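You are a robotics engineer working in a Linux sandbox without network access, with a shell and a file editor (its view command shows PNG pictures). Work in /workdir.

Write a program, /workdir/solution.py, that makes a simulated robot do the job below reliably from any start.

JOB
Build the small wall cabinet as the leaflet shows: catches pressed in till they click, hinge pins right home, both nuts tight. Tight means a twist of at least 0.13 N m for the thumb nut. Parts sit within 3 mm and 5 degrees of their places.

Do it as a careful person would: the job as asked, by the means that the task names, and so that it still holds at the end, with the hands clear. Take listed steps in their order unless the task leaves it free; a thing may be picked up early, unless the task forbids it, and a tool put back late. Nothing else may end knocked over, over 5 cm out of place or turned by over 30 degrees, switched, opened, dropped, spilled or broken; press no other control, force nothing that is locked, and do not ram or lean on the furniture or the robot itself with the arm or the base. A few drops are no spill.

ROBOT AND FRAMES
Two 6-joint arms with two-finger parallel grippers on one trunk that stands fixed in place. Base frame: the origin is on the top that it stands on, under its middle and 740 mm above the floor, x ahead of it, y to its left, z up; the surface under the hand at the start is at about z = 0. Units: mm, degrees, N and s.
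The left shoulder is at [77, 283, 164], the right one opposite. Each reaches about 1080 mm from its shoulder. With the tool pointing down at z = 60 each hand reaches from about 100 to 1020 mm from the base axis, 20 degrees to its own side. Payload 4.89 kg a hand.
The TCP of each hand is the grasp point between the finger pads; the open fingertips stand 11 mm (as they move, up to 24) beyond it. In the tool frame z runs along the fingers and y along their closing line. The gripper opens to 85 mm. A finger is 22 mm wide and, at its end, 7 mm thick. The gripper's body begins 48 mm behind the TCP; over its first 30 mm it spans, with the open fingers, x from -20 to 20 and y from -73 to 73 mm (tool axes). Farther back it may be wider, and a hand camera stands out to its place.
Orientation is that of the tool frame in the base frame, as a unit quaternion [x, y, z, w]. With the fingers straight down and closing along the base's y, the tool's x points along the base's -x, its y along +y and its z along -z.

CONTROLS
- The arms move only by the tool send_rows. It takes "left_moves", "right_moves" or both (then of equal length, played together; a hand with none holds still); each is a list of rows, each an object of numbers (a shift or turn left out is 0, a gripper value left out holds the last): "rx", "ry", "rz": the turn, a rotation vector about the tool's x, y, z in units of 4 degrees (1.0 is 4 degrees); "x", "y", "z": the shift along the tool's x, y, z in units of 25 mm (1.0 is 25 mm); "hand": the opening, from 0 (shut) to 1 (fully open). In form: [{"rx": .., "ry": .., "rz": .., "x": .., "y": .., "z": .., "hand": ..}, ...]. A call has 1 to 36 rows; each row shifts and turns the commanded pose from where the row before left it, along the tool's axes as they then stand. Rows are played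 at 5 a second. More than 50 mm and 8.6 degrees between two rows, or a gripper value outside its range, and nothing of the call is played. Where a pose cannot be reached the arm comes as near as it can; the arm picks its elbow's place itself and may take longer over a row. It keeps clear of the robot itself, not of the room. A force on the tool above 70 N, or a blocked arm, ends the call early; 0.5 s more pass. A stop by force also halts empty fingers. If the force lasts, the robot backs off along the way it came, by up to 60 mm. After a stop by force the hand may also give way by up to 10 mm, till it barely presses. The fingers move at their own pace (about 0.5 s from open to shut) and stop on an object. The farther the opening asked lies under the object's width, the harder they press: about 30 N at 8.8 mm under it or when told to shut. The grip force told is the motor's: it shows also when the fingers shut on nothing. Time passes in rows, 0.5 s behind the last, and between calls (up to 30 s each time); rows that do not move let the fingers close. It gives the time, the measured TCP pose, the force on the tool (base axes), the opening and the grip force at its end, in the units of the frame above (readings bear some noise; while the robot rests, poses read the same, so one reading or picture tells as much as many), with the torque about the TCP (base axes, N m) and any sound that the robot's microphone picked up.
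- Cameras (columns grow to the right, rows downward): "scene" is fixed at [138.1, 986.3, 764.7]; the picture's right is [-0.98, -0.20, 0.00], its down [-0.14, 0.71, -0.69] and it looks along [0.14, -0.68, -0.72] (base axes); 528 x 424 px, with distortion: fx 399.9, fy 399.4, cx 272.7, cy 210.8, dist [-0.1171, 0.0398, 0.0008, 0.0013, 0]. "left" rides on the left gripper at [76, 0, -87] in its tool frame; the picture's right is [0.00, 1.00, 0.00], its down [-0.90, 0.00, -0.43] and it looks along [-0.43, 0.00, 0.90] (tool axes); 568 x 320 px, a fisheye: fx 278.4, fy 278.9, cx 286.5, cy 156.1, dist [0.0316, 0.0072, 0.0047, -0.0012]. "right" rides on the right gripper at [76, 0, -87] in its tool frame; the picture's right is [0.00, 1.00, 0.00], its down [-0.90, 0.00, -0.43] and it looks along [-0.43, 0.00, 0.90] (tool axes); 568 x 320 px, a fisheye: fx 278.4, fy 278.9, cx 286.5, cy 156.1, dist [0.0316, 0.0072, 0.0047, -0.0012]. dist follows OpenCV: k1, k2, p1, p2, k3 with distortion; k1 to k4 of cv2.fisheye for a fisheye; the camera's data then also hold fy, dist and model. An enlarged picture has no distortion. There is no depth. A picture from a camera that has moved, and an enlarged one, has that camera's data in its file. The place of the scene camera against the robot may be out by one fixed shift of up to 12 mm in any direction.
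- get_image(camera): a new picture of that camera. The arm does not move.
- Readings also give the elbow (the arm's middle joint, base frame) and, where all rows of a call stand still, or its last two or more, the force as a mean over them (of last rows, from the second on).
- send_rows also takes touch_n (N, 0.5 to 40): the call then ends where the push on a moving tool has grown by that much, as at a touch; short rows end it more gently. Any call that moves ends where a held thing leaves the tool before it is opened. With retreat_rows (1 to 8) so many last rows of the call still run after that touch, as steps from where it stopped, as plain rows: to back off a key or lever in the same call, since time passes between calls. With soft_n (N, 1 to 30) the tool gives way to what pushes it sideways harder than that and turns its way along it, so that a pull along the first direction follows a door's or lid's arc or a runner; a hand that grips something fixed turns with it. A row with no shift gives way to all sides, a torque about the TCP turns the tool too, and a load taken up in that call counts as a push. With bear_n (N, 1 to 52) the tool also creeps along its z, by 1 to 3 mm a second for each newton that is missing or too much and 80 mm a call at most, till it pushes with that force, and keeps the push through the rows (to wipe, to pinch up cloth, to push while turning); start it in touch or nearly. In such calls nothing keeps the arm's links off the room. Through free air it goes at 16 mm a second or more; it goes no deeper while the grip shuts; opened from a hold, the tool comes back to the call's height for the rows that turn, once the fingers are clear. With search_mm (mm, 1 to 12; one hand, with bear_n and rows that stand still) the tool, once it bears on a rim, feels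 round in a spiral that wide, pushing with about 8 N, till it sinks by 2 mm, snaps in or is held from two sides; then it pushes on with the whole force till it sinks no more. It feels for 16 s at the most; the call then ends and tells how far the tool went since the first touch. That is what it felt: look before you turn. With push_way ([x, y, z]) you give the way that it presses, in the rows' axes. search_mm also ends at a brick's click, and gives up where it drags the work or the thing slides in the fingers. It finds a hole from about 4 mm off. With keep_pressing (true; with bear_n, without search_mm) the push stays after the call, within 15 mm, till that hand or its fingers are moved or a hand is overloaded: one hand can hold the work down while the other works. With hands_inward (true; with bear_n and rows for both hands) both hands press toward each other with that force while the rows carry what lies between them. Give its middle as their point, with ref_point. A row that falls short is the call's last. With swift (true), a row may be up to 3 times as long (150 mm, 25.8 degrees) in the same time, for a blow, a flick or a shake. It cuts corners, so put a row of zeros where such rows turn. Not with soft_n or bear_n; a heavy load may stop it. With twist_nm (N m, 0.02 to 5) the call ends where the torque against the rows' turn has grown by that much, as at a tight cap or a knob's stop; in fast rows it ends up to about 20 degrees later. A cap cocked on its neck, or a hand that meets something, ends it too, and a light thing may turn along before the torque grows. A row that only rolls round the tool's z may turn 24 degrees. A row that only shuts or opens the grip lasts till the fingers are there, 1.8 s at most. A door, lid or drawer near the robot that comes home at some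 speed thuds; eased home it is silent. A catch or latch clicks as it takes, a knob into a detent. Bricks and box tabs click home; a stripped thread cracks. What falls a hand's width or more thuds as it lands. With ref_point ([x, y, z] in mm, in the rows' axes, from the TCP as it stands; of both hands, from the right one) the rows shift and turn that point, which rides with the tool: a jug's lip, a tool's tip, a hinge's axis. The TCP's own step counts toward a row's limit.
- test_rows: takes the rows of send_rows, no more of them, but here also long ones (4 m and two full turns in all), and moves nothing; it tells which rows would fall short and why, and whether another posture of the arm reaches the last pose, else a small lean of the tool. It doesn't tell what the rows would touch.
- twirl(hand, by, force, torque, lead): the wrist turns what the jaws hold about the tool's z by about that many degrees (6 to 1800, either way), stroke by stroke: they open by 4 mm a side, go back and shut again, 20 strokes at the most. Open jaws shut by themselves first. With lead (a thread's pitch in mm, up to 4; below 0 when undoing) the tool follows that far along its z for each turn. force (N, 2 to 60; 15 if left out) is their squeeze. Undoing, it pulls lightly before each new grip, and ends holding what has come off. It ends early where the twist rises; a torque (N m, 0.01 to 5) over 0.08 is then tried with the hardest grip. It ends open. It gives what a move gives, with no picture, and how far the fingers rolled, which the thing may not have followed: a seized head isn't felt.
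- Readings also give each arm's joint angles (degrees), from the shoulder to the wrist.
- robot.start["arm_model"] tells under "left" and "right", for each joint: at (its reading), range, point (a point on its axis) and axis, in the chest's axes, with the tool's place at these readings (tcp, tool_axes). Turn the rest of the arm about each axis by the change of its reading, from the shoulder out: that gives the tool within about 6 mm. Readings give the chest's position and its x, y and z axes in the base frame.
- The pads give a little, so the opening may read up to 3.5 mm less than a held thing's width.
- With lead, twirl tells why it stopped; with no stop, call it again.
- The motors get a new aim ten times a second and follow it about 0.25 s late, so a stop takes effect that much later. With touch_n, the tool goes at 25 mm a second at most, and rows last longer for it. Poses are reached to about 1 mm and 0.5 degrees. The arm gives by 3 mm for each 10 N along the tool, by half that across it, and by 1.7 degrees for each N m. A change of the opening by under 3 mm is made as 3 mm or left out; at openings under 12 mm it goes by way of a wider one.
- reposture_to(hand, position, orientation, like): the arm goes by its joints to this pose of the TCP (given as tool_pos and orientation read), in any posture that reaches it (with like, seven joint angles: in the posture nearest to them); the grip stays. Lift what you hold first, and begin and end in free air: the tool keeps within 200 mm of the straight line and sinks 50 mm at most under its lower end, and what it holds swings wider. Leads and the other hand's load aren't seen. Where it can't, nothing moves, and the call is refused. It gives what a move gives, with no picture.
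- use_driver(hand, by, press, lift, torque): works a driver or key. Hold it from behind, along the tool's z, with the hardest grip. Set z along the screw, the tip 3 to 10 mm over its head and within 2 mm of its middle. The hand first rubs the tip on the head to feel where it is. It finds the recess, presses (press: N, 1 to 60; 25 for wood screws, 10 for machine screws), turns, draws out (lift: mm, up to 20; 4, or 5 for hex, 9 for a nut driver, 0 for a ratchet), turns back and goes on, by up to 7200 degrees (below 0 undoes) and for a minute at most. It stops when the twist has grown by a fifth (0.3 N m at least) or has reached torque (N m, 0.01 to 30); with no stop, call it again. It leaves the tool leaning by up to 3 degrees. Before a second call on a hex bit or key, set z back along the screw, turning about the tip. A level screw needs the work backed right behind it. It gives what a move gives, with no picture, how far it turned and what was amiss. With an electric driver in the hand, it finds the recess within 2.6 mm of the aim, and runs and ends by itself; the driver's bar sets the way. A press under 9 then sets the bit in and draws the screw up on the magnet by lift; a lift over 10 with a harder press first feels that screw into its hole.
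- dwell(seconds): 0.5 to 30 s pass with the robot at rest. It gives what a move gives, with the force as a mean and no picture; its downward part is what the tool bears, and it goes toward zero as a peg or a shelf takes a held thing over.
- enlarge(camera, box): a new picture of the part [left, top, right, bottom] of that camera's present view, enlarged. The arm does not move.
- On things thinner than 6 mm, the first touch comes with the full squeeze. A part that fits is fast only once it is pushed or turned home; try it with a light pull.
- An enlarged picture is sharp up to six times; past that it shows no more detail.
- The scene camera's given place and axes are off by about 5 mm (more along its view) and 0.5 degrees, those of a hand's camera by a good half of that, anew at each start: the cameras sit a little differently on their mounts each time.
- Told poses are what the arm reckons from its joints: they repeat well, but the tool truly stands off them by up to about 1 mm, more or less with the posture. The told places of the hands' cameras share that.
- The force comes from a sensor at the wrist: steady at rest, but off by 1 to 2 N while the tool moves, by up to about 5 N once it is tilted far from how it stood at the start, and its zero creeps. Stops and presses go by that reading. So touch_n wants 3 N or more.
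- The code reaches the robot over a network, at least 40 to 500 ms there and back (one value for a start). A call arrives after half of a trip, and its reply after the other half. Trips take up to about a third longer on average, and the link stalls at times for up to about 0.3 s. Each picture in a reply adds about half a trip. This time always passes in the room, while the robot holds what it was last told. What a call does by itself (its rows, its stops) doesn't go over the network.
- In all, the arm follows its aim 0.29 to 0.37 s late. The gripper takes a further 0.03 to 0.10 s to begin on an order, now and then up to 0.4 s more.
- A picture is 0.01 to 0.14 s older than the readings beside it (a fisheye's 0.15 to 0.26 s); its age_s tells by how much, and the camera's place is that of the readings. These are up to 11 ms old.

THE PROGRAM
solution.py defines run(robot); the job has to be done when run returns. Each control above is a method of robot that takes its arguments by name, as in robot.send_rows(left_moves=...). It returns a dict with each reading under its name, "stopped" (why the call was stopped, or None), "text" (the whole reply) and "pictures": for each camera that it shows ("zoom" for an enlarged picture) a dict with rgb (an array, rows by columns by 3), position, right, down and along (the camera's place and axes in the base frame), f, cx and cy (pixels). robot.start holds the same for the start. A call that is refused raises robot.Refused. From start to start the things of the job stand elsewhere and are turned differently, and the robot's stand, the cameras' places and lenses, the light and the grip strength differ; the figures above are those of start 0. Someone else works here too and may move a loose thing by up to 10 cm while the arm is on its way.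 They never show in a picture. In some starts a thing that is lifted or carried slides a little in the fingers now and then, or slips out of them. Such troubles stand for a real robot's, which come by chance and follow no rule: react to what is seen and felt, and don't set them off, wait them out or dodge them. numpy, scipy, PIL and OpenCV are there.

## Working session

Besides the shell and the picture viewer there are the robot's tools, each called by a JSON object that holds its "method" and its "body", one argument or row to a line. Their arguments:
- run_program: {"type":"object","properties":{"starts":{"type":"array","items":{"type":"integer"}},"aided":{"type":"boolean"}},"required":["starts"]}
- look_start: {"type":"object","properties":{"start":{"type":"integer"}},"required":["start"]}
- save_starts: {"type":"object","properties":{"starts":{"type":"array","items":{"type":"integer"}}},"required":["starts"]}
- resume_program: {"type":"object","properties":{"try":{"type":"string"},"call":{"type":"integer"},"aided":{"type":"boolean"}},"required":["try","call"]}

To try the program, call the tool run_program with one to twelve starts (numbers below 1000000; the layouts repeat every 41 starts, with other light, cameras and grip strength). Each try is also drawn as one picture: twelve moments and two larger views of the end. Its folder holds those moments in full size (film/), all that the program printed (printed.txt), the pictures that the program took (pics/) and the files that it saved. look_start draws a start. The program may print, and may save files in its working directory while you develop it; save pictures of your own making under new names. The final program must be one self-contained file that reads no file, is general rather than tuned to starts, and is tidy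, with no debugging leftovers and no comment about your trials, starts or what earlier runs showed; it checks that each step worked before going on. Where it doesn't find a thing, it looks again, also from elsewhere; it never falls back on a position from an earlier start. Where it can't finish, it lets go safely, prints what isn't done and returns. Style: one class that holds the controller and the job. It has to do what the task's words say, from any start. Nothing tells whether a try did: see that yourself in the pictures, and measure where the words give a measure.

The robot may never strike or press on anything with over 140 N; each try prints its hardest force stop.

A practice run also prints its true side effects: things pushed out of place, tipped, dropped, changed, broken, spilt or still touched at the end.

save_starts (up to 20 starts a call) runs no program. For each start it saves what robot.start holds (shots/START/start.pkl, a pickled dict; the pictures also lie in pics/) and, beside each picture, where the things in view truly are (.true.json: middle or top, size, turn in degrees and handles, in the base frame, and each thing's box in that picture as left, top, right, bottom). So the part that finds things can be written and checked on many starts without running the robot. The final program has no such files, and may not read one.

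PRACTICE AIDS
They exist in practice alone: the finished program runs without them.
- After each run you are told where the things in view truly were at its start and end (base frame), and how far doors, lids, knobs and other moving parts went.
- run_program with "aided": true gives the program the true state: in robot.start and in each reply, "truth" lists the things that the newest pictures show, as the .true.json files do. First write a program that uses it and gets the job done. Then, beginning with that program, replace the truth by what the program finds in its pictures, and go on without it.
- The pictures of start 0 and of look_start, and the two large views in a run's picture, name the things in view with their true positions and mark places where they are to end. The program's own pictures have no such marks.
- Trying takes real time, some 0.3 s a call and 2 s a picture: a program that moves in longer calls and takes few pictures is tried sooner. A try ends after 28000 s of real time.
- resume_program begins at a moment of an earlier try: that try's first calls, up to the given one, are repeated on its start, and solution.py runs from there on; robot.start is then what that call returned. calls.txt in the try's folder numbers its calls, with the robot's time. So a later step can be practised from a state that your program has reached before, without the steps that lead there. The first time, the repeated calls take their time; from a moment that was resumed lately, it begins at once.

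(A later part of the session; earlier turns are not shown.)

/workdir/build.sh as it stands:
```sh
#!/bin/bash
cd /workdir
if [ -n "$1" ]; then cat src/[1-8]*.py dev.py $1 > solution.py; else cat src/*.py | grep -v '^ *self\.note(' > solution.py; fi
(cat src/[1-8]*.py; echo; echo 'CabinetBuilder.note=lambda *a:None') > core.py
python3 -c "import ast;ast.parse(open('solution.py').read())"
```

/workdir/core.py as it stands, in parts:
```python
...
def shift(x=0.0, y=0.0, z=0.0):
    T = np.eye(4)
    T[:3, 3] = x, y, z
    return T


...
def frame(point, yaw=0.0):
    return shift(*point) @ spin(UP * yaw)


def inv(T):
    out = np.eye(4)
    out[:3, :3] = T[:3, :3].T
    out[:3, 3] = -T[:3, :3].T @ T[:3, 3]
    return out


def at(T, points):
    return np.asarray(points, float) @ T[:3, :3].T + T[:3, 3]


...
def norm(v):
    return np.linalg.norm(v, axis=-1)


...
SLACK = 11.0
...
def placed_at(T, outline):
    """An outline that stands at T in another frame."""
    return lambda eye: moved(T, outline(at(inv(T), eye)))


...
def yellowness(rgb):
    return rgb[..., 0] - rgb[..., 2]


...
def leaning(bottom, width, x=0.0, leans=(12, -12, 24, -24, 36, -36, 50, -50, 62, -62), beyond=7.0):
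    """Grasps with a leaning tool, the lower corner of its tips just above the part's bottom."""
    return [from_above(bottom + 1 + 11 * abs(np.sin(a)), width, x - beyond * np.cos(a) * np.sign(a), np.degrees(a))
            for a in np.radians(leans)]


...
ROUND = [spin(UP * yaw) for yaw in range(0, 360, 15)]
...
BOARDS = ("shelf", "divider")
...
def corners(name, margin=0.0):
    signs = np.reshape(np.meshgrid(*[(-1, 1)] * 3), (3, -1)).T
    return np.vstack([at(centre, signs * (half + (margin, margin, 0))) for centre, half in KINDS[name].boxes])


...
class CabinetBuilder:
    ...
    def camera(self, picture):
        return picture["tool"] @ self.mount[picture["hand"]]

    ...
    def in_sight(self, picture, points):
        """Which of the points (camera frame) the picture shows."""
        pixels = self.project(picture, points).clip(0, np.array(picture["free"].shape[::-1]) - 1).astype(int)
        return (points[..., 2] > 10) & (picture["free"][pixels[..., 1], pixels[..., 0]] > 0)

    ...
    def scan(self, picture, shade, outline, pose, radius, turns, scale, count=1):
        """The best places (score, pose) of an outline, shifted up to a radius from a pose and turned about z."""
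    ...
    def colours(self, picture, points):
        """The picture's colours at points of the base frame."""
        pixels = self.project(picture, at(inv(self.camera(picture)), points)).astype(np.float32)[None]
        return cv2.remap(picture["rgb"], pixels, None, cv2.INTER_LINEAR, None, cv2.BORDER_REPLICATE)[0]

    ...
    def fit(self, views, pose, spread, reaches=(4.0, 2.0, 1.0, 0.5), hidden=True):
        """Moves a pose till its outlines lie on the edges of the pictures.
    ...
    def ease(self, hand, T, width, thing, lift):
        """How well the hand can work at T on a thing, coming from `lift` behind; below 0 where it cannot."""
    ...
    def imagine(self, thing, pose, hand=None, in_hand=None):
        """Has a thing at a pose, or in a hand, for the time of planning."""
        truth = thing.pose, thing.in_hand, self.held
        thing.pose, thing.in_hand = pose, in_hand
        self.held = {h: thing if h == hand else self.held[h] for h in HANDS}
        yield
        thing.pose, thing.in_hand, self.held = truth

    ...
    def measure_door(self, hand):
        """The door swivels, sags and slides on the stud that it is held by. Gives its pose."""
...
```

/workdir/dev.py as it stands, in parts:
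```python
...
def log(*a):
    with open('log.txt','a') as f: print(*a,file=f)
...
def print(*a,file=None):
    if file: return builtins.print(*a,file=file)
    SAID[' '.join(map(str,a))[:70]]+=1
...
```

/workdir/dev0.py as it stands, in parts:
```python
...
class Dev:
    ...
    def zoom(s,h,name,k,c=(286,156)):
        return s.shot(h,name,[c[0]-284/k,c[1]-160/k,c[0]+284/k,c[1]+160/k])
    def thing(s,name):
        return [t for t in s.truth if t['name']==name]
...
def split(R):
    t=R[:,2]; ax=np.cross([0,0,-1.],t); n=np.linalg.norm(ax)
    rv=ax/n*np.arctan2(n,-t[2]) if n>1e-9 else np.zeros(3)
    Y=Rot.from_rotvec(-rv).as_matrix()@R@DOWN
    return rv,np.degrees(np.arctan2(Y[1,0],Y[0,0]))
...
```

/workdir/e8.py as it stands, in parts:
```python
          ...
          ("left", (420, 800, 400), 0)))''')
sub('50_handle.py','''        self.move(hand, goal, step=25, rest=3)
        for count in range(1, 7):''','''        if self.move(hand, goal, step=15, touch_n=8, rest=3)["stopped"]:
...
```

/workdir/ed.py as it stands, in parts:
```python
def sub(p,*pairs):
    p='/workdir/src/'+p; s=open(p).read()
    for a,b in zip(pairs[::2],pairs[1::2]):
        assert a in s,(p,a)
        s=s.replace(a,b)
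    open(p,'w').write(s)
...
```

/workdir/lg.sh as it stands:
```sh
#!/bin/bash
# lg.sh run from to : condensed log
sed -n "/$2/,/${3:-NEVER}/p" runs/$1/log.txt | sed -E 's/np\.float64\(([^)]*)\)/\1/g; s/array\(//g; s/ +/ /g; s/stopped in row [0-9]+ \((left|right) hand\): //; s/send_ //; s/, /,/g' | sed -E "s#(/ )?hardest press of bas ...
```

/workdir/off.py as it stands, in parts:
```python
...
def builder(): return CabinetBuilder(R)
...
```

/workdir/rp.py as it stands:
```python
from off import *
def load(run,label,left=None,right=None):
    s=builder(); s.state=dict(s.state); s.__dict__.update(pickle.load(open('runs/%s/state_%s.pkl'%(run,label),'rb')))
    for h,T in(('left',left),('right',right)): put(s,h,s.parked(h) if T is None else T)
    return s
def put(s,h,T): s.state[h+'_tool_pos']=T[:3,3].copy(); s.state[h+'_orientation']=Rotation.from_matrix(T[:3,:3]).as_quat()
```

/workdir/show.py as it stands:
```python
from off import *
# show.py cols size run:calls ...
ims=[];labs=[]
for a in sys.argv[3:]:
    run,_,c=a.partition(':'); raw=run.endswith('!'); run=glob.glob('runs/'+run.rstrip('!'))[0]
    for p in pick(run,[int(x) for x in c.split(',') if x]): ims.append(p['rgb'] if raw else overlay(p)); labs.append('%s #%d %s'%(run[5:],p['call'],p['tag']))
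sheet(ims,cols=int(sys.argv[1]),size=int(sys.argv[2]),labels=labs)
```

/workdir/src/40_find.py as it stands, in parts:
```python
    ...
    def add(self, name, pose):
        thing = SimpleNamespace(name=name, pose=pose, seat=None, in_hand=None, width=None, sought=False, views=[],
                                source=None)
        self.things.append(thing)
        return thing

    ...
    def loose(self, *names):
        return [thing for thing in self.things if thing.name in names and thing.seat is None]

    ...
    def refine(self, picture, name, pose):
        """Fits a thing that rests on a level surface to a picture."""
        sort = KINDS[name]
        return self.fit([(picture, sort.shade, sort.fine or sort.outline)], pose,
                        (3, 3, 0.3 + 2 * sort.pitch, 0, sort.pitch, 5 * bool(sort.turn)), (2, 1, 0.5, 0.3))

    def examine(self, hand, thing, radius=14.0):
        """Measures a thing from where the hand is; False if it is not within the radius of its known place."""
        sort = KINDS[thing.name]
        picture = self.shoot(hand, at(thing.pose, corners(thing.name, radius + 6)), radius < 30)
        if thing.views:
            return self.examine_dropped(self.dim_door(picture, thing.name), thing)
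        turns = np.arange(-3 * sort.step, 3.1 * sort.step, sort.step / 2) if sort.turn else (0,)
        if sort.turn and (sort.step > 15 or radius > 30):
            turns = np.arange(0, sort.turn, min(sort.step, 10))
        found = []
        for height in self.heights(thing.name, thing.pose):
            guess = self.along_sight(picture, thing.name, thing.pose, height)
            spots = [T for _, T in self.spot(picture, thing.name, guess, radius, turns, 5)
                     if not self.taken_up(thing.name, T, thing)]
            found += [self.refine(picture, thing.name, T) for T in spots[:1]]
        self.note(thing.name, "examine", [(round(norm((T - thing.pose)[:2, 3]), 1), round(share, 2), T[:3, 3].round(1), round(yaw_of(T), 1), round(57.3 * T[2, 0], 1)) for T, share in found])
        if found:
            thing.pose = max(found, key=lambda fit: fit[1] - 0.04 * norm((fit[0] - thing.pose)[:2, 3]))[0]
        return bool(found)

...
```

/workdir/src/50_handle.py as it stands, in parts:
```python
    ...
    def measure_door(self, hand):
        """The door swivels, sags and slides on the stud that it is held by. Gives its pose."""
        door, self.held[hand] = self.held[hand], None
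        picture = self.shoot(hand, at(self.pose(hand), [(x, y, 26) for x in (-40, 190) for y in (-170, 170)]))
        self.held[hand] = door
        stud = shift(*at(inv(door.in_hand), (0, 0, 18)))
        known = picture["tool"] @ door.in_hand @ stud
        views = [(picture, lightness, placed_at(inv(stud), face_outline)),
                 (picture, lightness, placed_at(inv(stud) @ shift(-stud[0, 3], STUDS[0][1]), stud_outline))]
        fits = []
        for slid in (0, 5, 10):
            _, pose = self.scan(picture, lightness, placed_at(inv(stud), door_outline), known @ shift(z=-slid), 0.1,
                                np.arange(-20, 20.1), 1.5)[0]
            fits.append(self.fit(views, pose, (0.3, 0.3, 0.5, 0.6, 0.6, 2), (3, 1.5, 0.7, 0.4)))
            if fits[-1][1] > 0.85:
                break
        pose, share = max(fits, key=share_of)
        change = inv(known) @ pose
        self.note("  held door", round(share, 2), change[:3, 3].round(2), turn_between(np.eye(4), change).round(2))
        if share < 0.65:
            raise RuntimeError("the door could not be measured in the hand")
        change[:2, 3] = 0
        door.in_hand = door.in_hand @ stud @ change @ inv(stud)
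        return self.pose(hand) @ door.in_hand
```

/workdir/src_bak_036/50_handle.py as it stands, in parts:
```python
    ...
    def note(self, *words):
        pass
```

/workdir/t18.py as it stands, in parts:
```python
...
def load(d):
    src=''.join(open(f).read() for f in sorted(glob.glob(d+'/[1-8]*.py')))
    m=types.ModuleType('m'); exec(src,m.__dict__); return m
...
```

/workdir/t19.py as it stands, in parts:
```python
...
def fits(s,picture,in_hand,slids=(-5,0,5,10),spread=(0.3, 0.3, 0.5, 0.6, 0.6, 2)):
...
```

View /workdir/view/a.png

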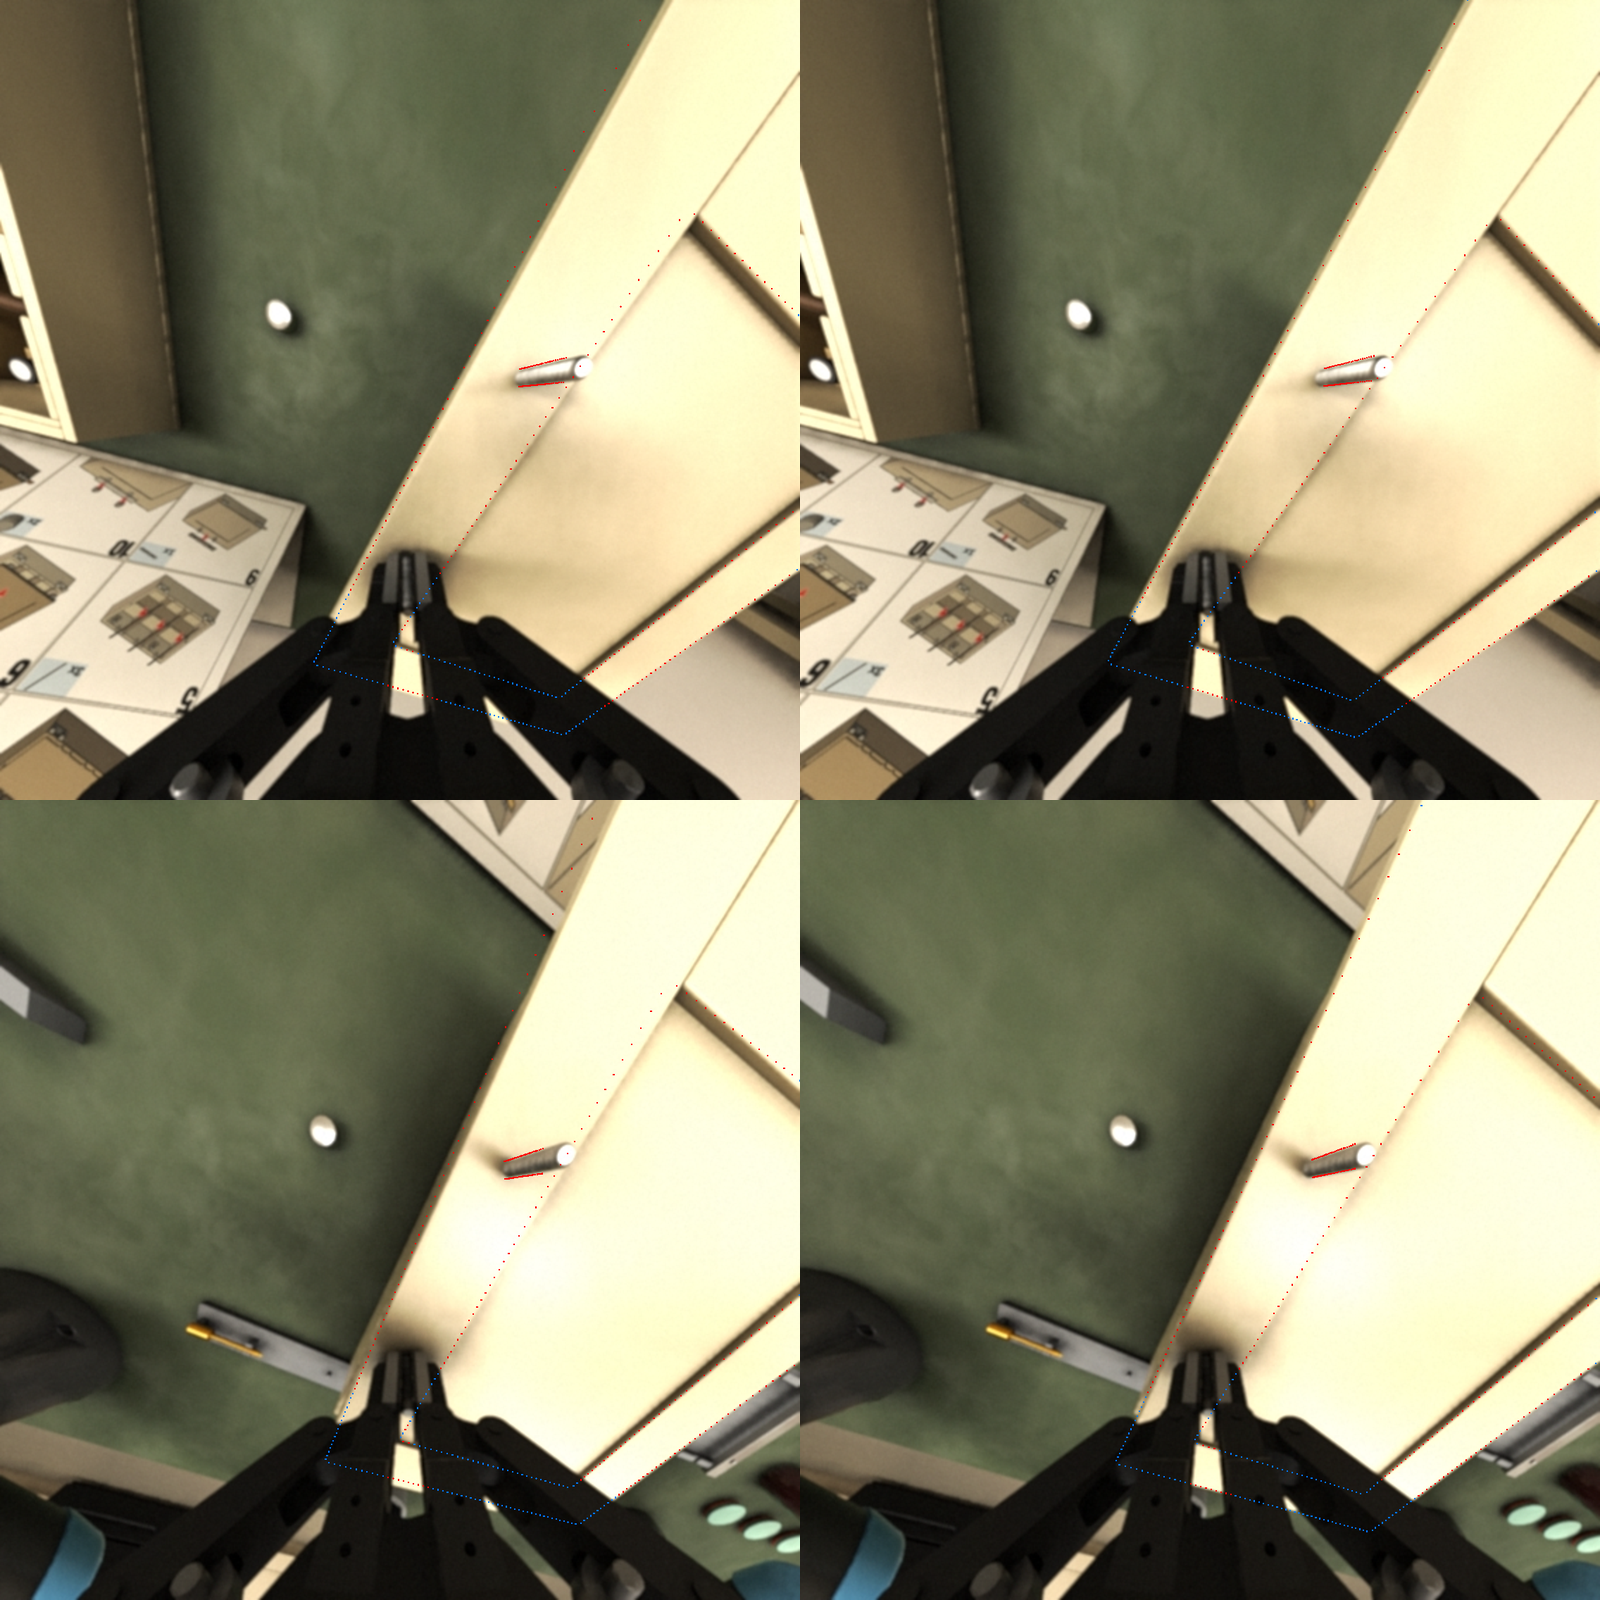

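```bash
cd /workdir && W=200 ./lg.sh 037_start371 "== nut 1" "== end" | grep -v " test " | head -70; grep -c . runs/037_start371/log.txt; grep " stock " runs/037_start371/log.txt | cut -c1-900 | head -2
```

```text
== nut 1 at call 457,921 s,cpu 159
#462 pick nut right 886 lean 0 at [-0. 0. 19.]
#463 nut examine [(0.6,0.86,[126.7,262.6,8.6]),0.0,0.0)]
#469 grip 19.6 [0.2 0.4 0.9] [-0.25 -0.05 0.58]
#477 down 0.09
#484 pick nut left 880 lean 0 at [-0. 0. 19.]
#485 nut examine [(0.7,0.86,[254.7,49.3,8.6]),45.0,0.0)]
#490 grip 19.6 [ 0.5 -0.3 0.8] [0.33 0.72 0.56]
#495 cabinet 0.72 0.89 [420.25 346.21 0.04] -90.07
#496 held nut 1.0 [-0. 0.1 0.4] [0. 0.]
 #500 1035s l touch_n=3.5 [510.1,393.8,158.0] F [0.7,0.1,1.3] T [0.0,0.12,0.03] w 19.6 | touch; 
#500 short [-0.02 0.21 -6.03]
#502 pull 4.5 [ 0.08 0.41 -5.83]
 #504 1108s twirl l by=1200 force=15 torque=0.17 lead=1.0 [510.5,393.6,152.6] F [0.6,0.1,0.6] T [-0.03,0.1,0.01] w 28.8 | fingers rolled: 990.0 / strokes: 7
 #505 1168s twirl l by=1200 force=15 torque=0.17 lead=1.0 [510.7,393.5,149.1] F [0.3,-0.1,0.7] T [0.03,0.06,0.01] w 28.8 | fingers rolled: 900.0 / strokes: 6
 #506 1191s twirl l by=1200 force=15 torque=0.17 lead=1.0 [510.4,393.4,149.0] F [0.6,-0.6,0.7] T [0.09,0.08,0.01] w 28.8 | fingers rolled: 79.0 / strokes: 3 / stopped: the twist at the wrist rose to t
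#506 end True [ 0.38 -0.09 2.97]
== nut 2 at call 509,1195 s,cpu 175
#511 pick nut left 794 lean 36 at [ 8. 0. 18.]
#512 nut examine [(1.0,0.69,[156.4,490.8,8.5]),0.0,0.0)]
#517 grip 0.0 [ 1.2 1.4 -0.5] [-0.12 -0.58 0.55]
#520 nut examine []
#523 nut examine [(84.8,0.89,[ 74.1,511.3,8.5]),0.0,0.0)]
#523 SETBACK nut 2 the nut was not where it had been seen
#537 pick nut left 700 lean 50 at [19. 0. 16.]
#538 nut examine [(0.7,0.83,[ 73.5,511.7,8.6]),0.0,0.0)]
 #543 1248s l [78.1,529.9,24.8] F [0.4,1.2,0.1] T [-0.12,0.08,0.01] w 0.0 | the held thing left the tool; the commanded pose is now the measured one
#543 grip 0.0 [0.4 1.2 0.1] [0.08 0.27 0.29]
 #545 1250s l [78.7,532.5,26.8] F [0.3,1.1,0.2] T [-0.1,0.05,0.0] w 30.8 | left hand out of reach,approached as far as the arm can: row 1 (row 1: the arm would meet the robot's body; short by 23.0 mm 
#548 nut examine []
#548 SETBACK nut 2 the nut was not where it had been seen
#551 dropped?
#557 dropped? lying nut 0.10 [355. 615. 101.] -85 lying nut 0.10 [355. 615. 101.] -85 lying nut 0.09 [230. 614. 79.] -84
#608 dropped? lying nut 0.32 [341. 527. 18.] -72 nut 0.31 [330. 236. 31.] 0 lying nut 0.28 [304. 221. 56.] -92 lying nut 0.20 [306. 463. 63.] -94 lying nut 0.18 [239. 645. 49.] -84 lying nut 0.16 [307
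#608 SETBACK nut 2 no nut was found
#612 dropped?
#618 dropped? lying nut 0.10 [352. 612. 108.] 95 lying nut 0.08 [232. 611. 85.] -84 lying nut 0.08 [335. 591. 143.] -85
#644 dropped?
#648 pick nut left 863 lean 0 at [-0. 0. 19.]
#649 nut examine []
#652 nut examine []
#652 SETBACK nut 2 the nut was not where it had been seen
#667 dropped? lying nut 0.26 [327. 471. 41.] -87 lying nut 0.15 [235. 639. 34.] 95 lying nut 0.08 [375. 645. 52.] 95 lying nut 0.08 [382. 649. 43.] -85 lying nut 0.03 [229. 618. 75.] -85
#683 dropped? lying nut 0.28 [235. 638. 34.] -83 lying nut 0.28 [234. 638. 37.] 95 lying nut 0.18 [385. 648. 39.] -84 lying nut 0.16 [382. 648. 43.] -85 lying nut 0.13 [233. 624. 53.] -84 lying nut 0.
#732 dropped? nut 0.59 [550. 330. 22.] 0 lying nut 0.23 [305. 458. 61.] -93 lying nut 0.22 [521. 407. 100.] 107 lying nut 0.19 [305. 466. 65.] -93 nut 0.17 [551. 439. 36.] 0 lying nut 0.16 [392. 657. 
#734 pick nut left 847 lean 12 at [-2. 0. 18.]
#735 nut examine freely 0.03 [550.2 329.6 21.8] 0 3.3
#735 SETBACK nut 2 the nut was not where it had been seen
#750 dropped? lying nut 0.24 [327. 470. 41.] -91 lying nut 0.14 [235. 640. 33.] 95 lying nut 0.07 [344. 620. 97.] 93 lying nut 0.06 [384. 651. 39.] 95
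#769 dropped? lying nut 0.39 [291. 449. 4.] -93 lying nut 0.32 [232. 636. 60.] -84 lying nut 0.32 [384. 656. 43.] 94 lying nut 0.24 [327. 470. 41.] -91 lying nut 0.24 [379. 652. 52.] -84 lying nut 0.1
#819 dropped? lying nut 0.35 [343. 529. 17.] -72 nut 0.33 [332. 236. 29.] 0 lying nut 0.29 [236. 645. 29.] -84 lying nut 0.28 [305. 221. 56.] -95 lying nut 0.26 [308. 234. 37.] -93 lying nut 0.24 [333
#819 SETBACK nut 2 no nut was found
#834 dropped? lying nut 0.25 [327. 470. 40.] -91 lying nut 0.12 [235. 639. 34.] 95 lying nut 0.06 [344. 619. 97.] 94 lying nut 0.06 [330. 439. 27.] -94 lying nut 0.06 [383. 649. 41.] -84 lying nut 0.0
#850 dropped? lying nut 0.35 [292. 450. 7.] -93 lying nut 0.28 [235. 639. 34.] 96 lying nut 0.28 [235. 638. 36.] 95 lying nut 0.25 [327. 470. 40.] -91 lying nut 0.23 [385. 650. 39.] -84 lying nut 0.15
#876 dropped?
#880 pick nut left 858 lean 0 at [-0. 0. 19.]
#881 nut examine []
#884 nut examine []
#884 SETBACK nut 2 the nut was not where it had been seen
#899 dropped? lying nut 0.24 [330. 469. 36.] -85 lying nut 0.11 [235. 638. 34.] -84 lying nut 0.09 [384. 650. 39.] -85 lying nut 0.07 [375. 644. 52.] 94
#918 dropped? lying nut 0.34 [233. 639. 46.] -84 lying nut 0.29 [384. 655. 42.] -84 lying nut 0.24 [330. 469. 36.] -85 lying nut 0.24 [379. 654. 51.] 95 lying nut 0.15 [234. 635. 39.] -85 lying nut 0.
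#967 dropped? nut 0.61 [550. 330. 22.] 0 nut 0.26 [550. 437. 39.] 0 lying nut 0.24 [521. 407. 100.] 107 lying nut 0.20 [305. 459. 62.] -93 lying nut 0.18 [304. 466. 62.] -93 lying nut 0.18 [392. 658. 
#969 pick nut left 789 lean 24 at [11. 0. 19.]
#970 nut examine freely 0.02 [550.6 329.7 21.7] 0 3.2
#970 SETBACK nut 2 the nut was not where it had been seen
#985 dropped? lying nut 0.25 [327. 471. 41.] 93 lying nut 0.14 [235. 639. 33.] -84 lying nut 0.07 [382. 650. 42.] 95 lying nut 0.03 [340. 617. 100.] 94
#1004 dropped? lying nut 0.35 [338. 436. 12.] 83 lying nut 0.33 [234. 639. 45.] -84 lying nut 0.29 [384. 655. 43.] -85 lying nut 0.25 [327. 471. 41.] 93 lying nut 0.24 [379. 653. 52.] 95 lying nut 0.1
#1055 dropped? nut 0.28 [330. 236. 32.] 0 lying nut 0.27 [341. 215. 11.] -87 lying nut 0.27 [304. 221. 57.] -93 lying nut 0.22 [330. 236. 32.] -93 lying nut 0.19 [308. 456. 63.] -94 lying nut 0.19 [32
#1055 SETBACK nut 2 no nut was found
#1070 dropped? lying nut 0.28 [327. 470. 40.] -91 lying nut 0.14 [235. 639. 34.] 95 lying nut 0.08 [382. 648. 43.] -84 lying nut 0.06 [332. 610. 114.] 93
397
#29 stock [('cabinet', 419.0, 345.0, -90), ('leaflet', 590.0, 418.0, 0), ('door', 309.0, 725.0, -174), ('shelf', 414.0, 78.0, 7), ('shelf', 420.0, 44.0, 7), ('divider', 411.0, 114.0, 8), ('rail', 430.0, -26.0, 9), ('rail', 434.0, -62.0, 9), ('rail', 424.0, 8.0, 9), ('bar', 189.0, 26.0, 93), ('pin', 216.0, 211.0, 90), ('pin', 217.0, 532.0, -90), ('rack', 426.0, 9.0, 8), ('strip', 217.0, 371.0, 90), ('spacer', 363.0, 537.0, 0), ('spacer', 325.0, 565.0, 0), ('nut', 129.0, 261.0, 0), ('nut', 160.0, 492.0, 0), ('standing catch', 217.0, 392.0, 0), ('lying catch', 265.0, 408.0, 80)]
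#608 stock [('cabinet', 420.0, 346.0, -90), ('leaflet', 590.0, 418.0, 0), ('rack', 426.0, 7.0, 8), ('strip', 215.0, 372.0, 90)]
```

View /workdir/runs/037_start371/film.png

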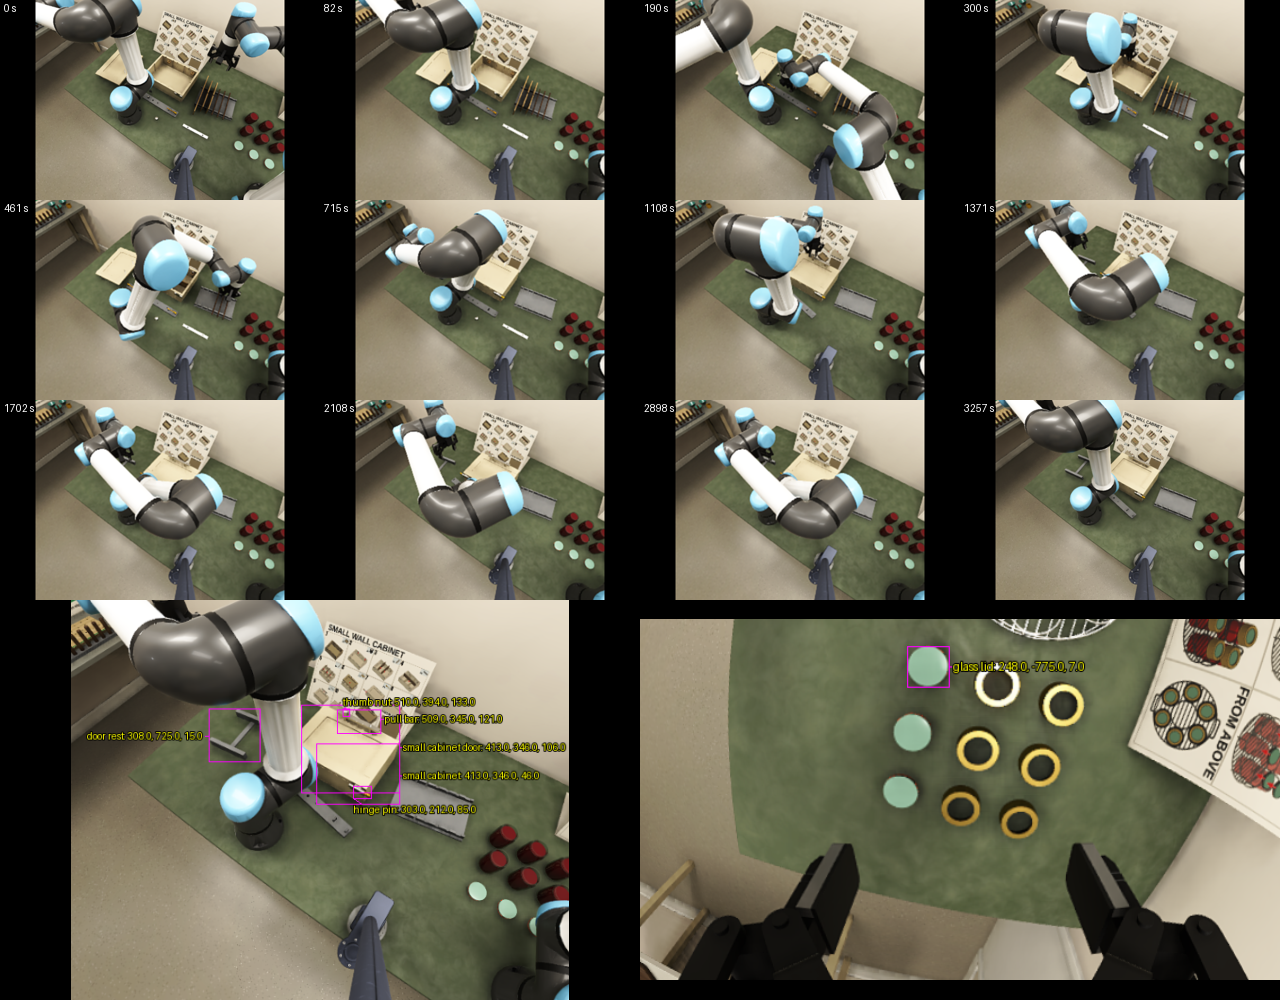

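```bash
cd /workdir && cp -r src src_bak_037 && cat ed.py && cat > e.py <<'EOF'
from ed import *
sub('40_find.py', '''    def examine(self, hand, thing, radius=14.0):''', '''    def by_its_ends(self, picture, name, pose):
        """A board's pose, shifted along it to where its wood ends in the picture. The long edges do not tell that."""
        length, _, top = corners(name).max(0)
        shifts, steps = np.arange(-50, 50.1, 0.5), 0
        for s in (1, -1):
            points = at(pose, [(s * length + x, 0, top) for x in shifts])
            seen = self.in_sight(picture, at(inv(self.camera(picture)), points))
            steps -= s * seen * gaussian_filter1d(yellowness(self.colours(picture, points)), 3, order=1)
        best = shifts[np.argmax(steps * np.exp(-(shifts / 70) ** 2))]
        self.note("  ends", best)
        return pose @ shift(best * (abs(best) > 1.5))

    def examine(self, hand, thing, radius=14.0):''',
'''            found += [self.refine(picture, thing.name, T) for T in spots[:1]]
''','''            found += [self.refine(picture, thing.name, T) for T in spots[:1]]
        if thing.name in BOARDS:
            found = [self.refine(picture, thing.name, self.by_its_ends(picture, thing.name, T)) for T, _ in found]
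''')
sub('50_handle.py', '''        for slid in (0, 5, 10):
            _, pose = self.scan(picture, lightness, placed_at(inv(stud), door_outline), known @ shift(z=-slid), 0.1,
                                np.arange(-20, 20.1), 1.5)[0]
            fits.append(self.fit(views, pose, (0.3, 0.3, 0.5, 0.6, 0.6, 2), (3, 1.5, 0.7, 0.4)))
''','''        for slid, play in ((0, 0.3), (0, 1), (5, 0.3), (5, 1), (10, 1), (-5, 1)):
            _, pose = self.scan(picture, lightness, placed_at(inv(stud), door_outline), known @ shift(z=-slid), 0.1,
                                np.arange(-20, 20.1), 1.5)[0]
            spread = (play, play, 2 * play, 2 * play, 2 * play, 2)
            fits.append(self.fit(views, pose, spread, (3, 1.5, 0.7, 0.4)))
''')
EOF
PYTHONPATH=. python3 e.py && ./build.sh && cat > t21.py <<'EOF'
from off import *
import re
rows=[]
for run in sorted(glob.glob('runs/03[4-7]_*')):
    if not os.path.exists(run+'/log.txt'): continue
    L=open(run+'/log.txt').read()
    ex=[(int(c),n) for c,n in re.findall(r'#(\d+) (shelf|divider) examine \[',L)]
    if not ex: continue
    fs=sorted(glob.glob(run+'/p[0-9]*.pkl'),key=lambda f:int(os.path.basename(f)[1:-4])); ims=sorted(glob.glob(run+'/pics/*zoom.png'),key=lambda f:int(os.path.basename(f).split('_')[0]))
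    M=dict(zip([int(os.path.basename(f)[1:-4]) for f in fs],zip(fs,ims[len(ims)-len(fs):])))
    out=[]
    for c,n in ex[:8]:
        f,i=M[c]; p=pickle.load(open(f,'rb')); p['rgb']=np.array(Image.open(i).convert('RGB'),np.float32); p['free']=np.unpackbits(p['free']).reshape(568,568)
        s=builder(); s.mount[p['hand']]=p['mount']; s.shoot=lambda *a:p
        for t in p['things']: s.add(t[0],t[1]).seat=t[2]
        th=min(s.loose(n),key=lambda t:norm((t.pose-p['tool'])[:2,3]))
        notes=[]; s.note=lambda *a:notes.append(a)
        s.examine(p['hand'],th)
        e=[a[1] for a in notes if a[0]=='  ends']; sh=[a[2] for a in notes if a[1]=='examine']
        out.append('%s %s %s'%(n[0],e and float(e[0]),sh[0] and (sh[0][0][2][:2].tolist(),float(sh[0][0][1])) if e and abs(e[0])>1.5 else ''))
    print(run[5:],' | '.join(out))
EOF
python3 t21.py
```

```text
def sub(p,*pairs):
    p='/workdir/src/'+p; s=open(p).read()
    for a,b in zip(pairs[::2],pairs[1::2]):
        assert a in s,(p,a)
        s=s.replace(a,b)
    open(p,'w').write(s)
def block(p,start,end,new):
    p='/workdir/src/'+p; s=open(p).read(); i=s.index(start); j=s.index(end,i+1) if end else len(s)
    open(p,'w').write(s[:i]+new+s[j:])
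034_start288 s 0.0  | s 0.0  | d 0.0 
034_start291 s 0.0  | s 0.0  | d 0.0 
034_start293 s 0.0  | s 0.0  | d 0.0 
034_start295 s 0.0  | s 0.0  | d 4.5 ([357.6, -267.1], 0.95)
034_start296 s 0.0  | s 0.0  | d 0.0 
034_start297 s 0.0  | s 0.0  | d 0.0 
034_start300 s 0.0  | s 0.0  | d 0.0 
034_start303 s 0.5  | s 0.0  | d 0.0 
034_start305 s 0.0  | s 0.0  | d 0.0 
034_start306 s 0.0  | s 0.0  | d 0.0 
034_start308 s 0.0  | s 0.0  | d 0.0 
034_start309 s 0.0  | s 0.0  | d -0.5 
035_start328 s 0.0  | s 0.0  | d -0.5 
035_start330 s 0.0  | s 0.0  | d -0.5 
035_start331 s 0.0  | s 0.0  | d 0.0 
035_start333 s 0.0  | s 0.0  | d 0.0 
035_start339 s 0.0  | s 0.0  | d 0.0 
035_start342 s 0.0  | s 0.0  | d 0.0 
035_start343 s 0.0  | s 0.0  | d 0.0 
035_start344 s 0.0  | s 0.0  | d 0.0 
035_start345 s 0.0  | s 0.0  | d 0.0 
035_start354 s 0.0  | s 0.0  | d -12.5 ([418.3, -133.6], 0.92) | d 0.0 
035_start356 s 0.0  | s 0.0  | d 0.0 
037_start371 s 0.0  | s 0.0  | d 0.0 
037_start376 s 0.0  | s 0.0  | d 0.0 
037_start381 s 0.0  | s 0.0  | d 0.0 
037_start386 s 0.0  | s 0.0  | d -10.0 ([412.2, -19.1], 0.91) | d 0.0 
037_start389 s 0.0  | s 0.0  | d 0.0 
037_start392 s 0.0  | s 0.0  | d 0.0 
037_start393 s 0.0  | s 0.0  | d 0.0 
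037_start394 s 0.0  | s 0.0  | d 0.0 
037_start395 s 0.0  | s 0.0  | d -13.5 ([418.7, -133.3], 0.92) | d 18.5 ([421.5, -133.1], 0.9) | d 23.5 ([424.3, -133.3], 0.91) | d 25.5 ([427.7, -133.8], 0.9) | d 25.5 ([430.4, -134.5], 0.92) | d 32.0 ([432.3, -134.5], 0.92)
037_start396 s 0.5  | s 0.5  | d -0.5 
037_start397 s 0.0  | s 0.0  | d -0.5 
037_start398 s 0.0  | s 0.0  | d 1.0  | d -0.5 
```

```bash
cd /workdir && cat > t22.py <<'EOF'
from off import *
import re
for run in sorted(glob.glob('runs/03[4-7]_*')):
    if not os.path.exists(run+'/log.txt'): continue
    L=open(run+'/log.txt').read()
    ex=[(int(c),float(sh),rest) for c,sh,rest in re.findall(r'#(\d+) +held door ([\d.]+) (.*)',L) if float(sh)<0.86]
    if not ex: continue
    fs=sorted(glob.glob(run+'/p[0-9]*.pkl'),key=lambda f:int(os.path.basename(f)[1:-4])); ims=sorted(glob.glob(run+'/pics/*zoom.png'),key=lambda f:int(os.path.basename(f).split('_')[0]))
    M=dict(zip([int(os.path.basename(f)[1:-4]) for f in fs],zip(fs,ims[len(ims)-len(fs):])))
    for c,sh,rest in ex[:3]:
        f,i=M[c]; p=pickle.load(open(f,'rb')); p['rgb']=np.array(Image.open(i).convert('RGB'),np.float32); p['free']=np.unpackbits(p['free']).reshape(568,568)
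        s=builder(); s.mount[p['hand']]=p['mount']; s.shoot=lambda *a:p
        t=[t for t in p['things'] if t[0]=='door'][0]; d=s.add('door',t[1]); d.in_hand=t[3]; s.held[p['hand']]=d
        s.note=lambda *a:print(run[5:],c,'was',sh,rest,'now',*a[1:])
        try: s.measure_door(p['hand'])
        except RuntimeError as e: print(e)
EOF
python3 t22.py; grep -h SETBACK runs/03[457]*/log.txt | sed -E 's/^#[0-9]+ SETBACK //' | sed -E 's/ [0-9] / /' | sort | uniq -c | sort -rn; python3 - <<'EOF'
import glob,re
o=[]
for f in glob.glob('/workdir/runs/03[2-7]*/log.txt'):
    m=re.findall(r'== (.*?) at call \d+, (\d+) s',open(f).read())
    for (a,t),(b,u) in zip(m,m[1:]):
        if int(u)-int(t)>330: o.append((int(u)-int(t),f[14:26],a,'FAILED' if b.startswith('clearing the left') and a!='nut 2' else ''))
for x in sorted(o): print(*x)
EOF
```

```text
034_start291 314 was 0.82 [-0.22  0.14 -0.49] [0.62 0.26 0.3 ] now 0.82 [-0.22  0.14 -0.58] [0.6  0.24 0.3 ]
034_start295 726 was 0.84 [ 0.08  0.18 -0.03] [ 0.44  0.87 -6.81] now 0.84 [0.08 0.16 0.08] [ 0.49  0.88 -6.82]
034_start296 349 was 0.82 [ 0.02  0.1  -0.29] [ 0.62 -0.29 -0.46] now 0.82 [ 0.12  0.31 -0.88] [ 0.36 -0.31 -0.46]
034_start297 282 was 0.84 [ 0.18  0.07 -0.04] [ 0.55 -0.36 -0.03] now 0.84 [ 0.18  0.07 -0.05] [ 0.55 -0.36 -0.03]
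034_start305 407 was 0.84 [ 0.07  0.15 -0.06] [ 0.77 -0.18 -0.38] now 0.84 [ 0.07  0.15 -0.07] [ 0.77 -0.18 -0.38]
034_start309 321 was 0.78 [-0.09 -0.06 -4.02] [-1.87 -3.7  -1.64] now 0.94 [-0.54  0.44 -2.31] [-1.48 -3.9  -1.54]
035_start343 400 was 0.84 [-0.05  0.08 -0.14] [ 0.75 -0.31 -0.28] now 0.84 [-0.02  0.27 -0.49] [ 0.57 -0.32 -0.26]
035_start354 443 was 0.83 [ 0.16  0.09 -0.19] [ 0.83 -0.36 -0.49] now 0.86 [ 0.27  0.3  -0.65] [ 0.61 -0.37 -0.49]
037_start381 378 was 0.81 [-0.15  0.2  -0.04] [ 0.81 -0.33 -0.15] now 0.85 [ 0.02  0.57 -0.74] [ 0.46 -0.36 -0.09]
037_start393 370 was 0.84 [ 0.05  0.12 -0.25] [ 0.53 -0.25 -0.13] now 0.85 [ 0.14  0.4  -0.65] [ 0.31 -0.25 -0.13]
037_start398 403 was 0.7 [ 0.15 -0.05 -4.65] [-0.25 -0.39  1.9 ] now 0.94 [ 1.2   1.49 -0.41] [0.82 0.62 0.05]
037_start398 411 was 0.53 [0.13 0.06 0.04] [ 0.28 -0.38  3.5 ] now 0.92 [1.91 1.   3.03] [1.1  0.41 1.71]
037_start398 412 was 0.52 [ 0.11  0.09 -0.03] [ 0.22 -0.37  3.5 ] now 0.78 [ 1.67 -0.17 -0.04] [ 0.3  -0.02  2.67]
     23 nut the nut was not where it had been seen
     19 divider the divider did not go in
     18 nut no nut was found
     16 door the door could not be measured in the hand
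     10 rail no hand can bring the rail
     10 nut no way to put the nut down
      8 catch the lying catch was not where it had been seen
      6 spacer the spacer slipped out of the fingers
      6 divider no way to put the divider down
      5 nut the lying nut was not where it had been seen
      4 spacer the spacer was not where it had been seen
      4 nut the nut slipped out of the fingers
      3 catch the standing catch slipped out of the fingers
      3 catch the lying catch has to be taken in another way
      2 shelf the shelf slipped out of the fingers
      2 nut the hand met something
      2 divider the divider slipped out of the fingers
      2 catch the upturned catch was not where it had been seen
      2 catch no hand can bring the standing catch
      2 catch no hand can bring the lying catch
      1 spacer the hand met something
      1 spacer the grip missed the lying spacer
      1 rail the rail was not where it had been seen
      1 rail the rail slipped out of the fingers
      1 pull bar the hand met something
      1 pull bar the bar slipped out of the fingers
      1 nut the nut did not take the thread
      1 nut the grip missed the lying nut
      1 nut no hand can bring the lying nut
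      1 hinge pin the pin was not where it had been seen
      1 hinge pin the pin did not go home
      1 hinge pin no way to the cabinet with the pin
      1 hinge pin no hand can bring the pin
      1 catch the standing catch was not where it had been seen
      1 catch the lying catch slipped out of the fingers
333 034_start308 catch 1 
336 033_start257 hinge pin 2 
343 036_start357 catch 2 FAILED
346 035_start344 nut 1 
358 033_start266 catch 2 
368 032_start234 shelf 1 FAILED
375 035_start333 nut 1 
397 033_start258 divider 
431 034_start288 spacer 2 
433 032_start210 shelf 2 FAILED
447 035_start357 catch 2 FAILED
452 033_start257 nut 2 
461 033_start251 nut 1 
468 034_start308 nut 2 
556 032_start227 divider FAILED
586 035_start354 nut 1 
591 036_start309 again nut 
748 032_start219 shelf 2 FAILED
892 034_start295 divider 
1099 034_start303 nut 2 
1337 035_start354 nut 2 
2052 037_start371 nut 2 
2372 037_start395 divider FAILED
```

```bash
cd /workdir && cat > t23.py <<'EOF'
from rp import *
s=load('037_start371','nut_2')
nut,=s.loose('nut'); print(nut.pose[:3,3])
for xy in((73.5,511.7),(150,440),(140,470),(130,490),(100,510),(60,520)):
    nut.pose=frame((*xy,8.5)); out=[]
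    for b in(7,5,3,1,-1):
        for lean in(24,36,50,62):
            g,w=leaning(-8.5,20.0,leans=(lean,),beyond=b)[0]
            with s.imagine(nut,nut.pose,'left',inv(g)):
                m=max(s.ease('left',nut.pose@S@g,w+SLACK,nut,100) for S in ROUND)
            if m>0: out.append((b,lean,round(m)))
    print(xy,round(norm(np.array(xy)-(60,420))),out)
EOF
python3 t23.py; python3 show.py 3 500 037_start371:523,538,548;  W=260 ./lg.sh 037_start371 "#523 SET" "#551"
```

```text
[157.14 491.48   8.5 ]
(73.5, 511.7) 93 [(7, 50, 300), (7, 62, 298), (5, 36, 298), (5, 50, 305), (5, 62, 303), (3, 36, 305), (3, 50, 311), (3, 62, 307), (1, 36, 312), (1, 50, 317), (1, 62, 311), (-1, 36, 319), (-1, 50, 323), (-1, 62, 312)]
(150, 440) 92 [(3, 36, 296), (1, 36, 303), (-1, 36, 308)]
(140, 470) 94 [(7, 50, 297), (7, 62, 291), (5, 50, 303), (5, 62, 295), (3, 36, 300), (3, 50, 309), (3, 62, 298), (1, 36, 307), (1, 50, 315), (1, 62, 302), (-1, 36, 315), (-1, 50, 321), (-1, 62, 306)]
(130, 490) 99 [(7, 36, 307), (7, 50, 338), (7, 62, 333), (5, 36, 315), (5, 50, 344), (5, 62, 336), (3, 36, 323), (3, 50, 350), (3, 62, 335), (1, 36, 330), (1, 50, 352), (1, 62, 334), (-1, 36, 338), (-1, 50, 352), (-1, 62, 334)]
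(100, 510) 98 [(7, 36, 316), (7, 50, 326), (7, 62, 325), (5, 36, 323), (5, 50, 332), (5, 62, 330), (3, 36, 330), (3, 50, 338), (3, 62, 334), (1, 36, 338), (1, 50, 344), (1, 62, 338), (-1, 36, 345), (-1, 50, 350), (-1, 62, 338)]
(60, 520) 100 [(7, 36, 312), (7, 50, 343), (7, 62, 341), (5, 36, 320), (5, 50, 348), (5, 62, 345), (3, 36, 327), (3, 50, 354), (3, 62, 345), (1, 36, 335), (1, 50, 357), (1, 62, 345), (-1, 36, 342), (-1, 50, 357), (-1, 62, 345)]
#523 SETBACK nut 2 the nut was not where it had been seen
 #524 test left hand would fall short: row 9 (row 9: the arm would meet the robot's body; short by 33.0 mm and 0.0 degrees; no clear posture reaches the last pose from here)
 #525 test left hand would fall short: row 22 (row 22: the arm would meet the robot's body; short by 33.0 mm and 0.0 degrees; no clear posture reaches the last pose from here)
 #526 test left hand would fall short: row 10 (row 10: the arm would meet the robot's body; short by 33.0 mm and 0.0 degrees; no clear posture reaches the last pose from here)
 #527 test left hand would fall short: row 10 (row 10: the arm would meet the robot's body; short by 33.0 mm and 0.0 degrees; no clear posture reaches the last pose from here)
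 #528 test left hand would fall short: row 29 (row 29: the arm would meet the robot's body; short by 33.0 mm and 0.0 degrees; no clear posture reaches the last pose from here)
 #529 test left hand would fall short: row 29 (row 29: the arm would meet the robot's body; short by 33.0 mm and 0.0 degrees; no clear posture reaches the last pose from here)
 #530 test left hand would fall short: row 29 (row 29: the arm would meet the robot's body; short by 31.0 mm and 0.0 degrees; no clear posture reaches the last pose from here)
 #531 test left hand would fall short: row 29 (row 29: the arm would meet the robot's body; short by 33.0 mm and 0.0 degrees; no clear posture reaches the last pose from here)
 #532 test left hand would fall short: row 29 (row 29: the arm would meet the robot's body; short by 25.0 mm and 0.0 degrees; no clear posture reaches the last pose from here)
 #533 test left hand would fall short: row 29 (row 29: the arm would meet the robot's body; short by 25.0 mm and 0.0 degrees; no clear posture reaches the last pose from here)
 #534 test left hand would fall short: row 29 (row 29: the arm would meet the robot's body; short by 24.0 mm and 0.0 degrees; no clear posture reaches the last pose from here)
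 #535 test left hand would fall short: row 29 (row 29: the arm would meet the robot's body; short by 25.0 mm and 0.0 degrees; no clear posture reaches the last pose from here)
#537 pick nut left 700 lean 50 at [19. 0. 16.]
#538 nut examine [(0.7,0.83,[ 73.5,511.7,8.6]),0.0,0.0)]
 #543 1248s l [78.1,529.9,24.8] F [0.4,1.2,0.1] T [-0.12,0.08,0.01] w 0.0 | the held thing left the tool; the commanded pose is now the measured one
#543 grip 0.0 [0.4 1.2 0.1] [0.08 0.27 0.29]
 #545 1250s l [78.7,532.5,26.8] F [0.3,1.1,0.2] T [-0.1,0.05,0.0] w 30.8 | left hand out of reach,approached as far as the arm can: row 1 (row 1: the arm would meet the robot's body; short by 23.0 mm and 0.0 degrees)
#548 nut examine []
#548 SETBACK nut 2 the nut was not where it had been seen
#551 dropped?
```

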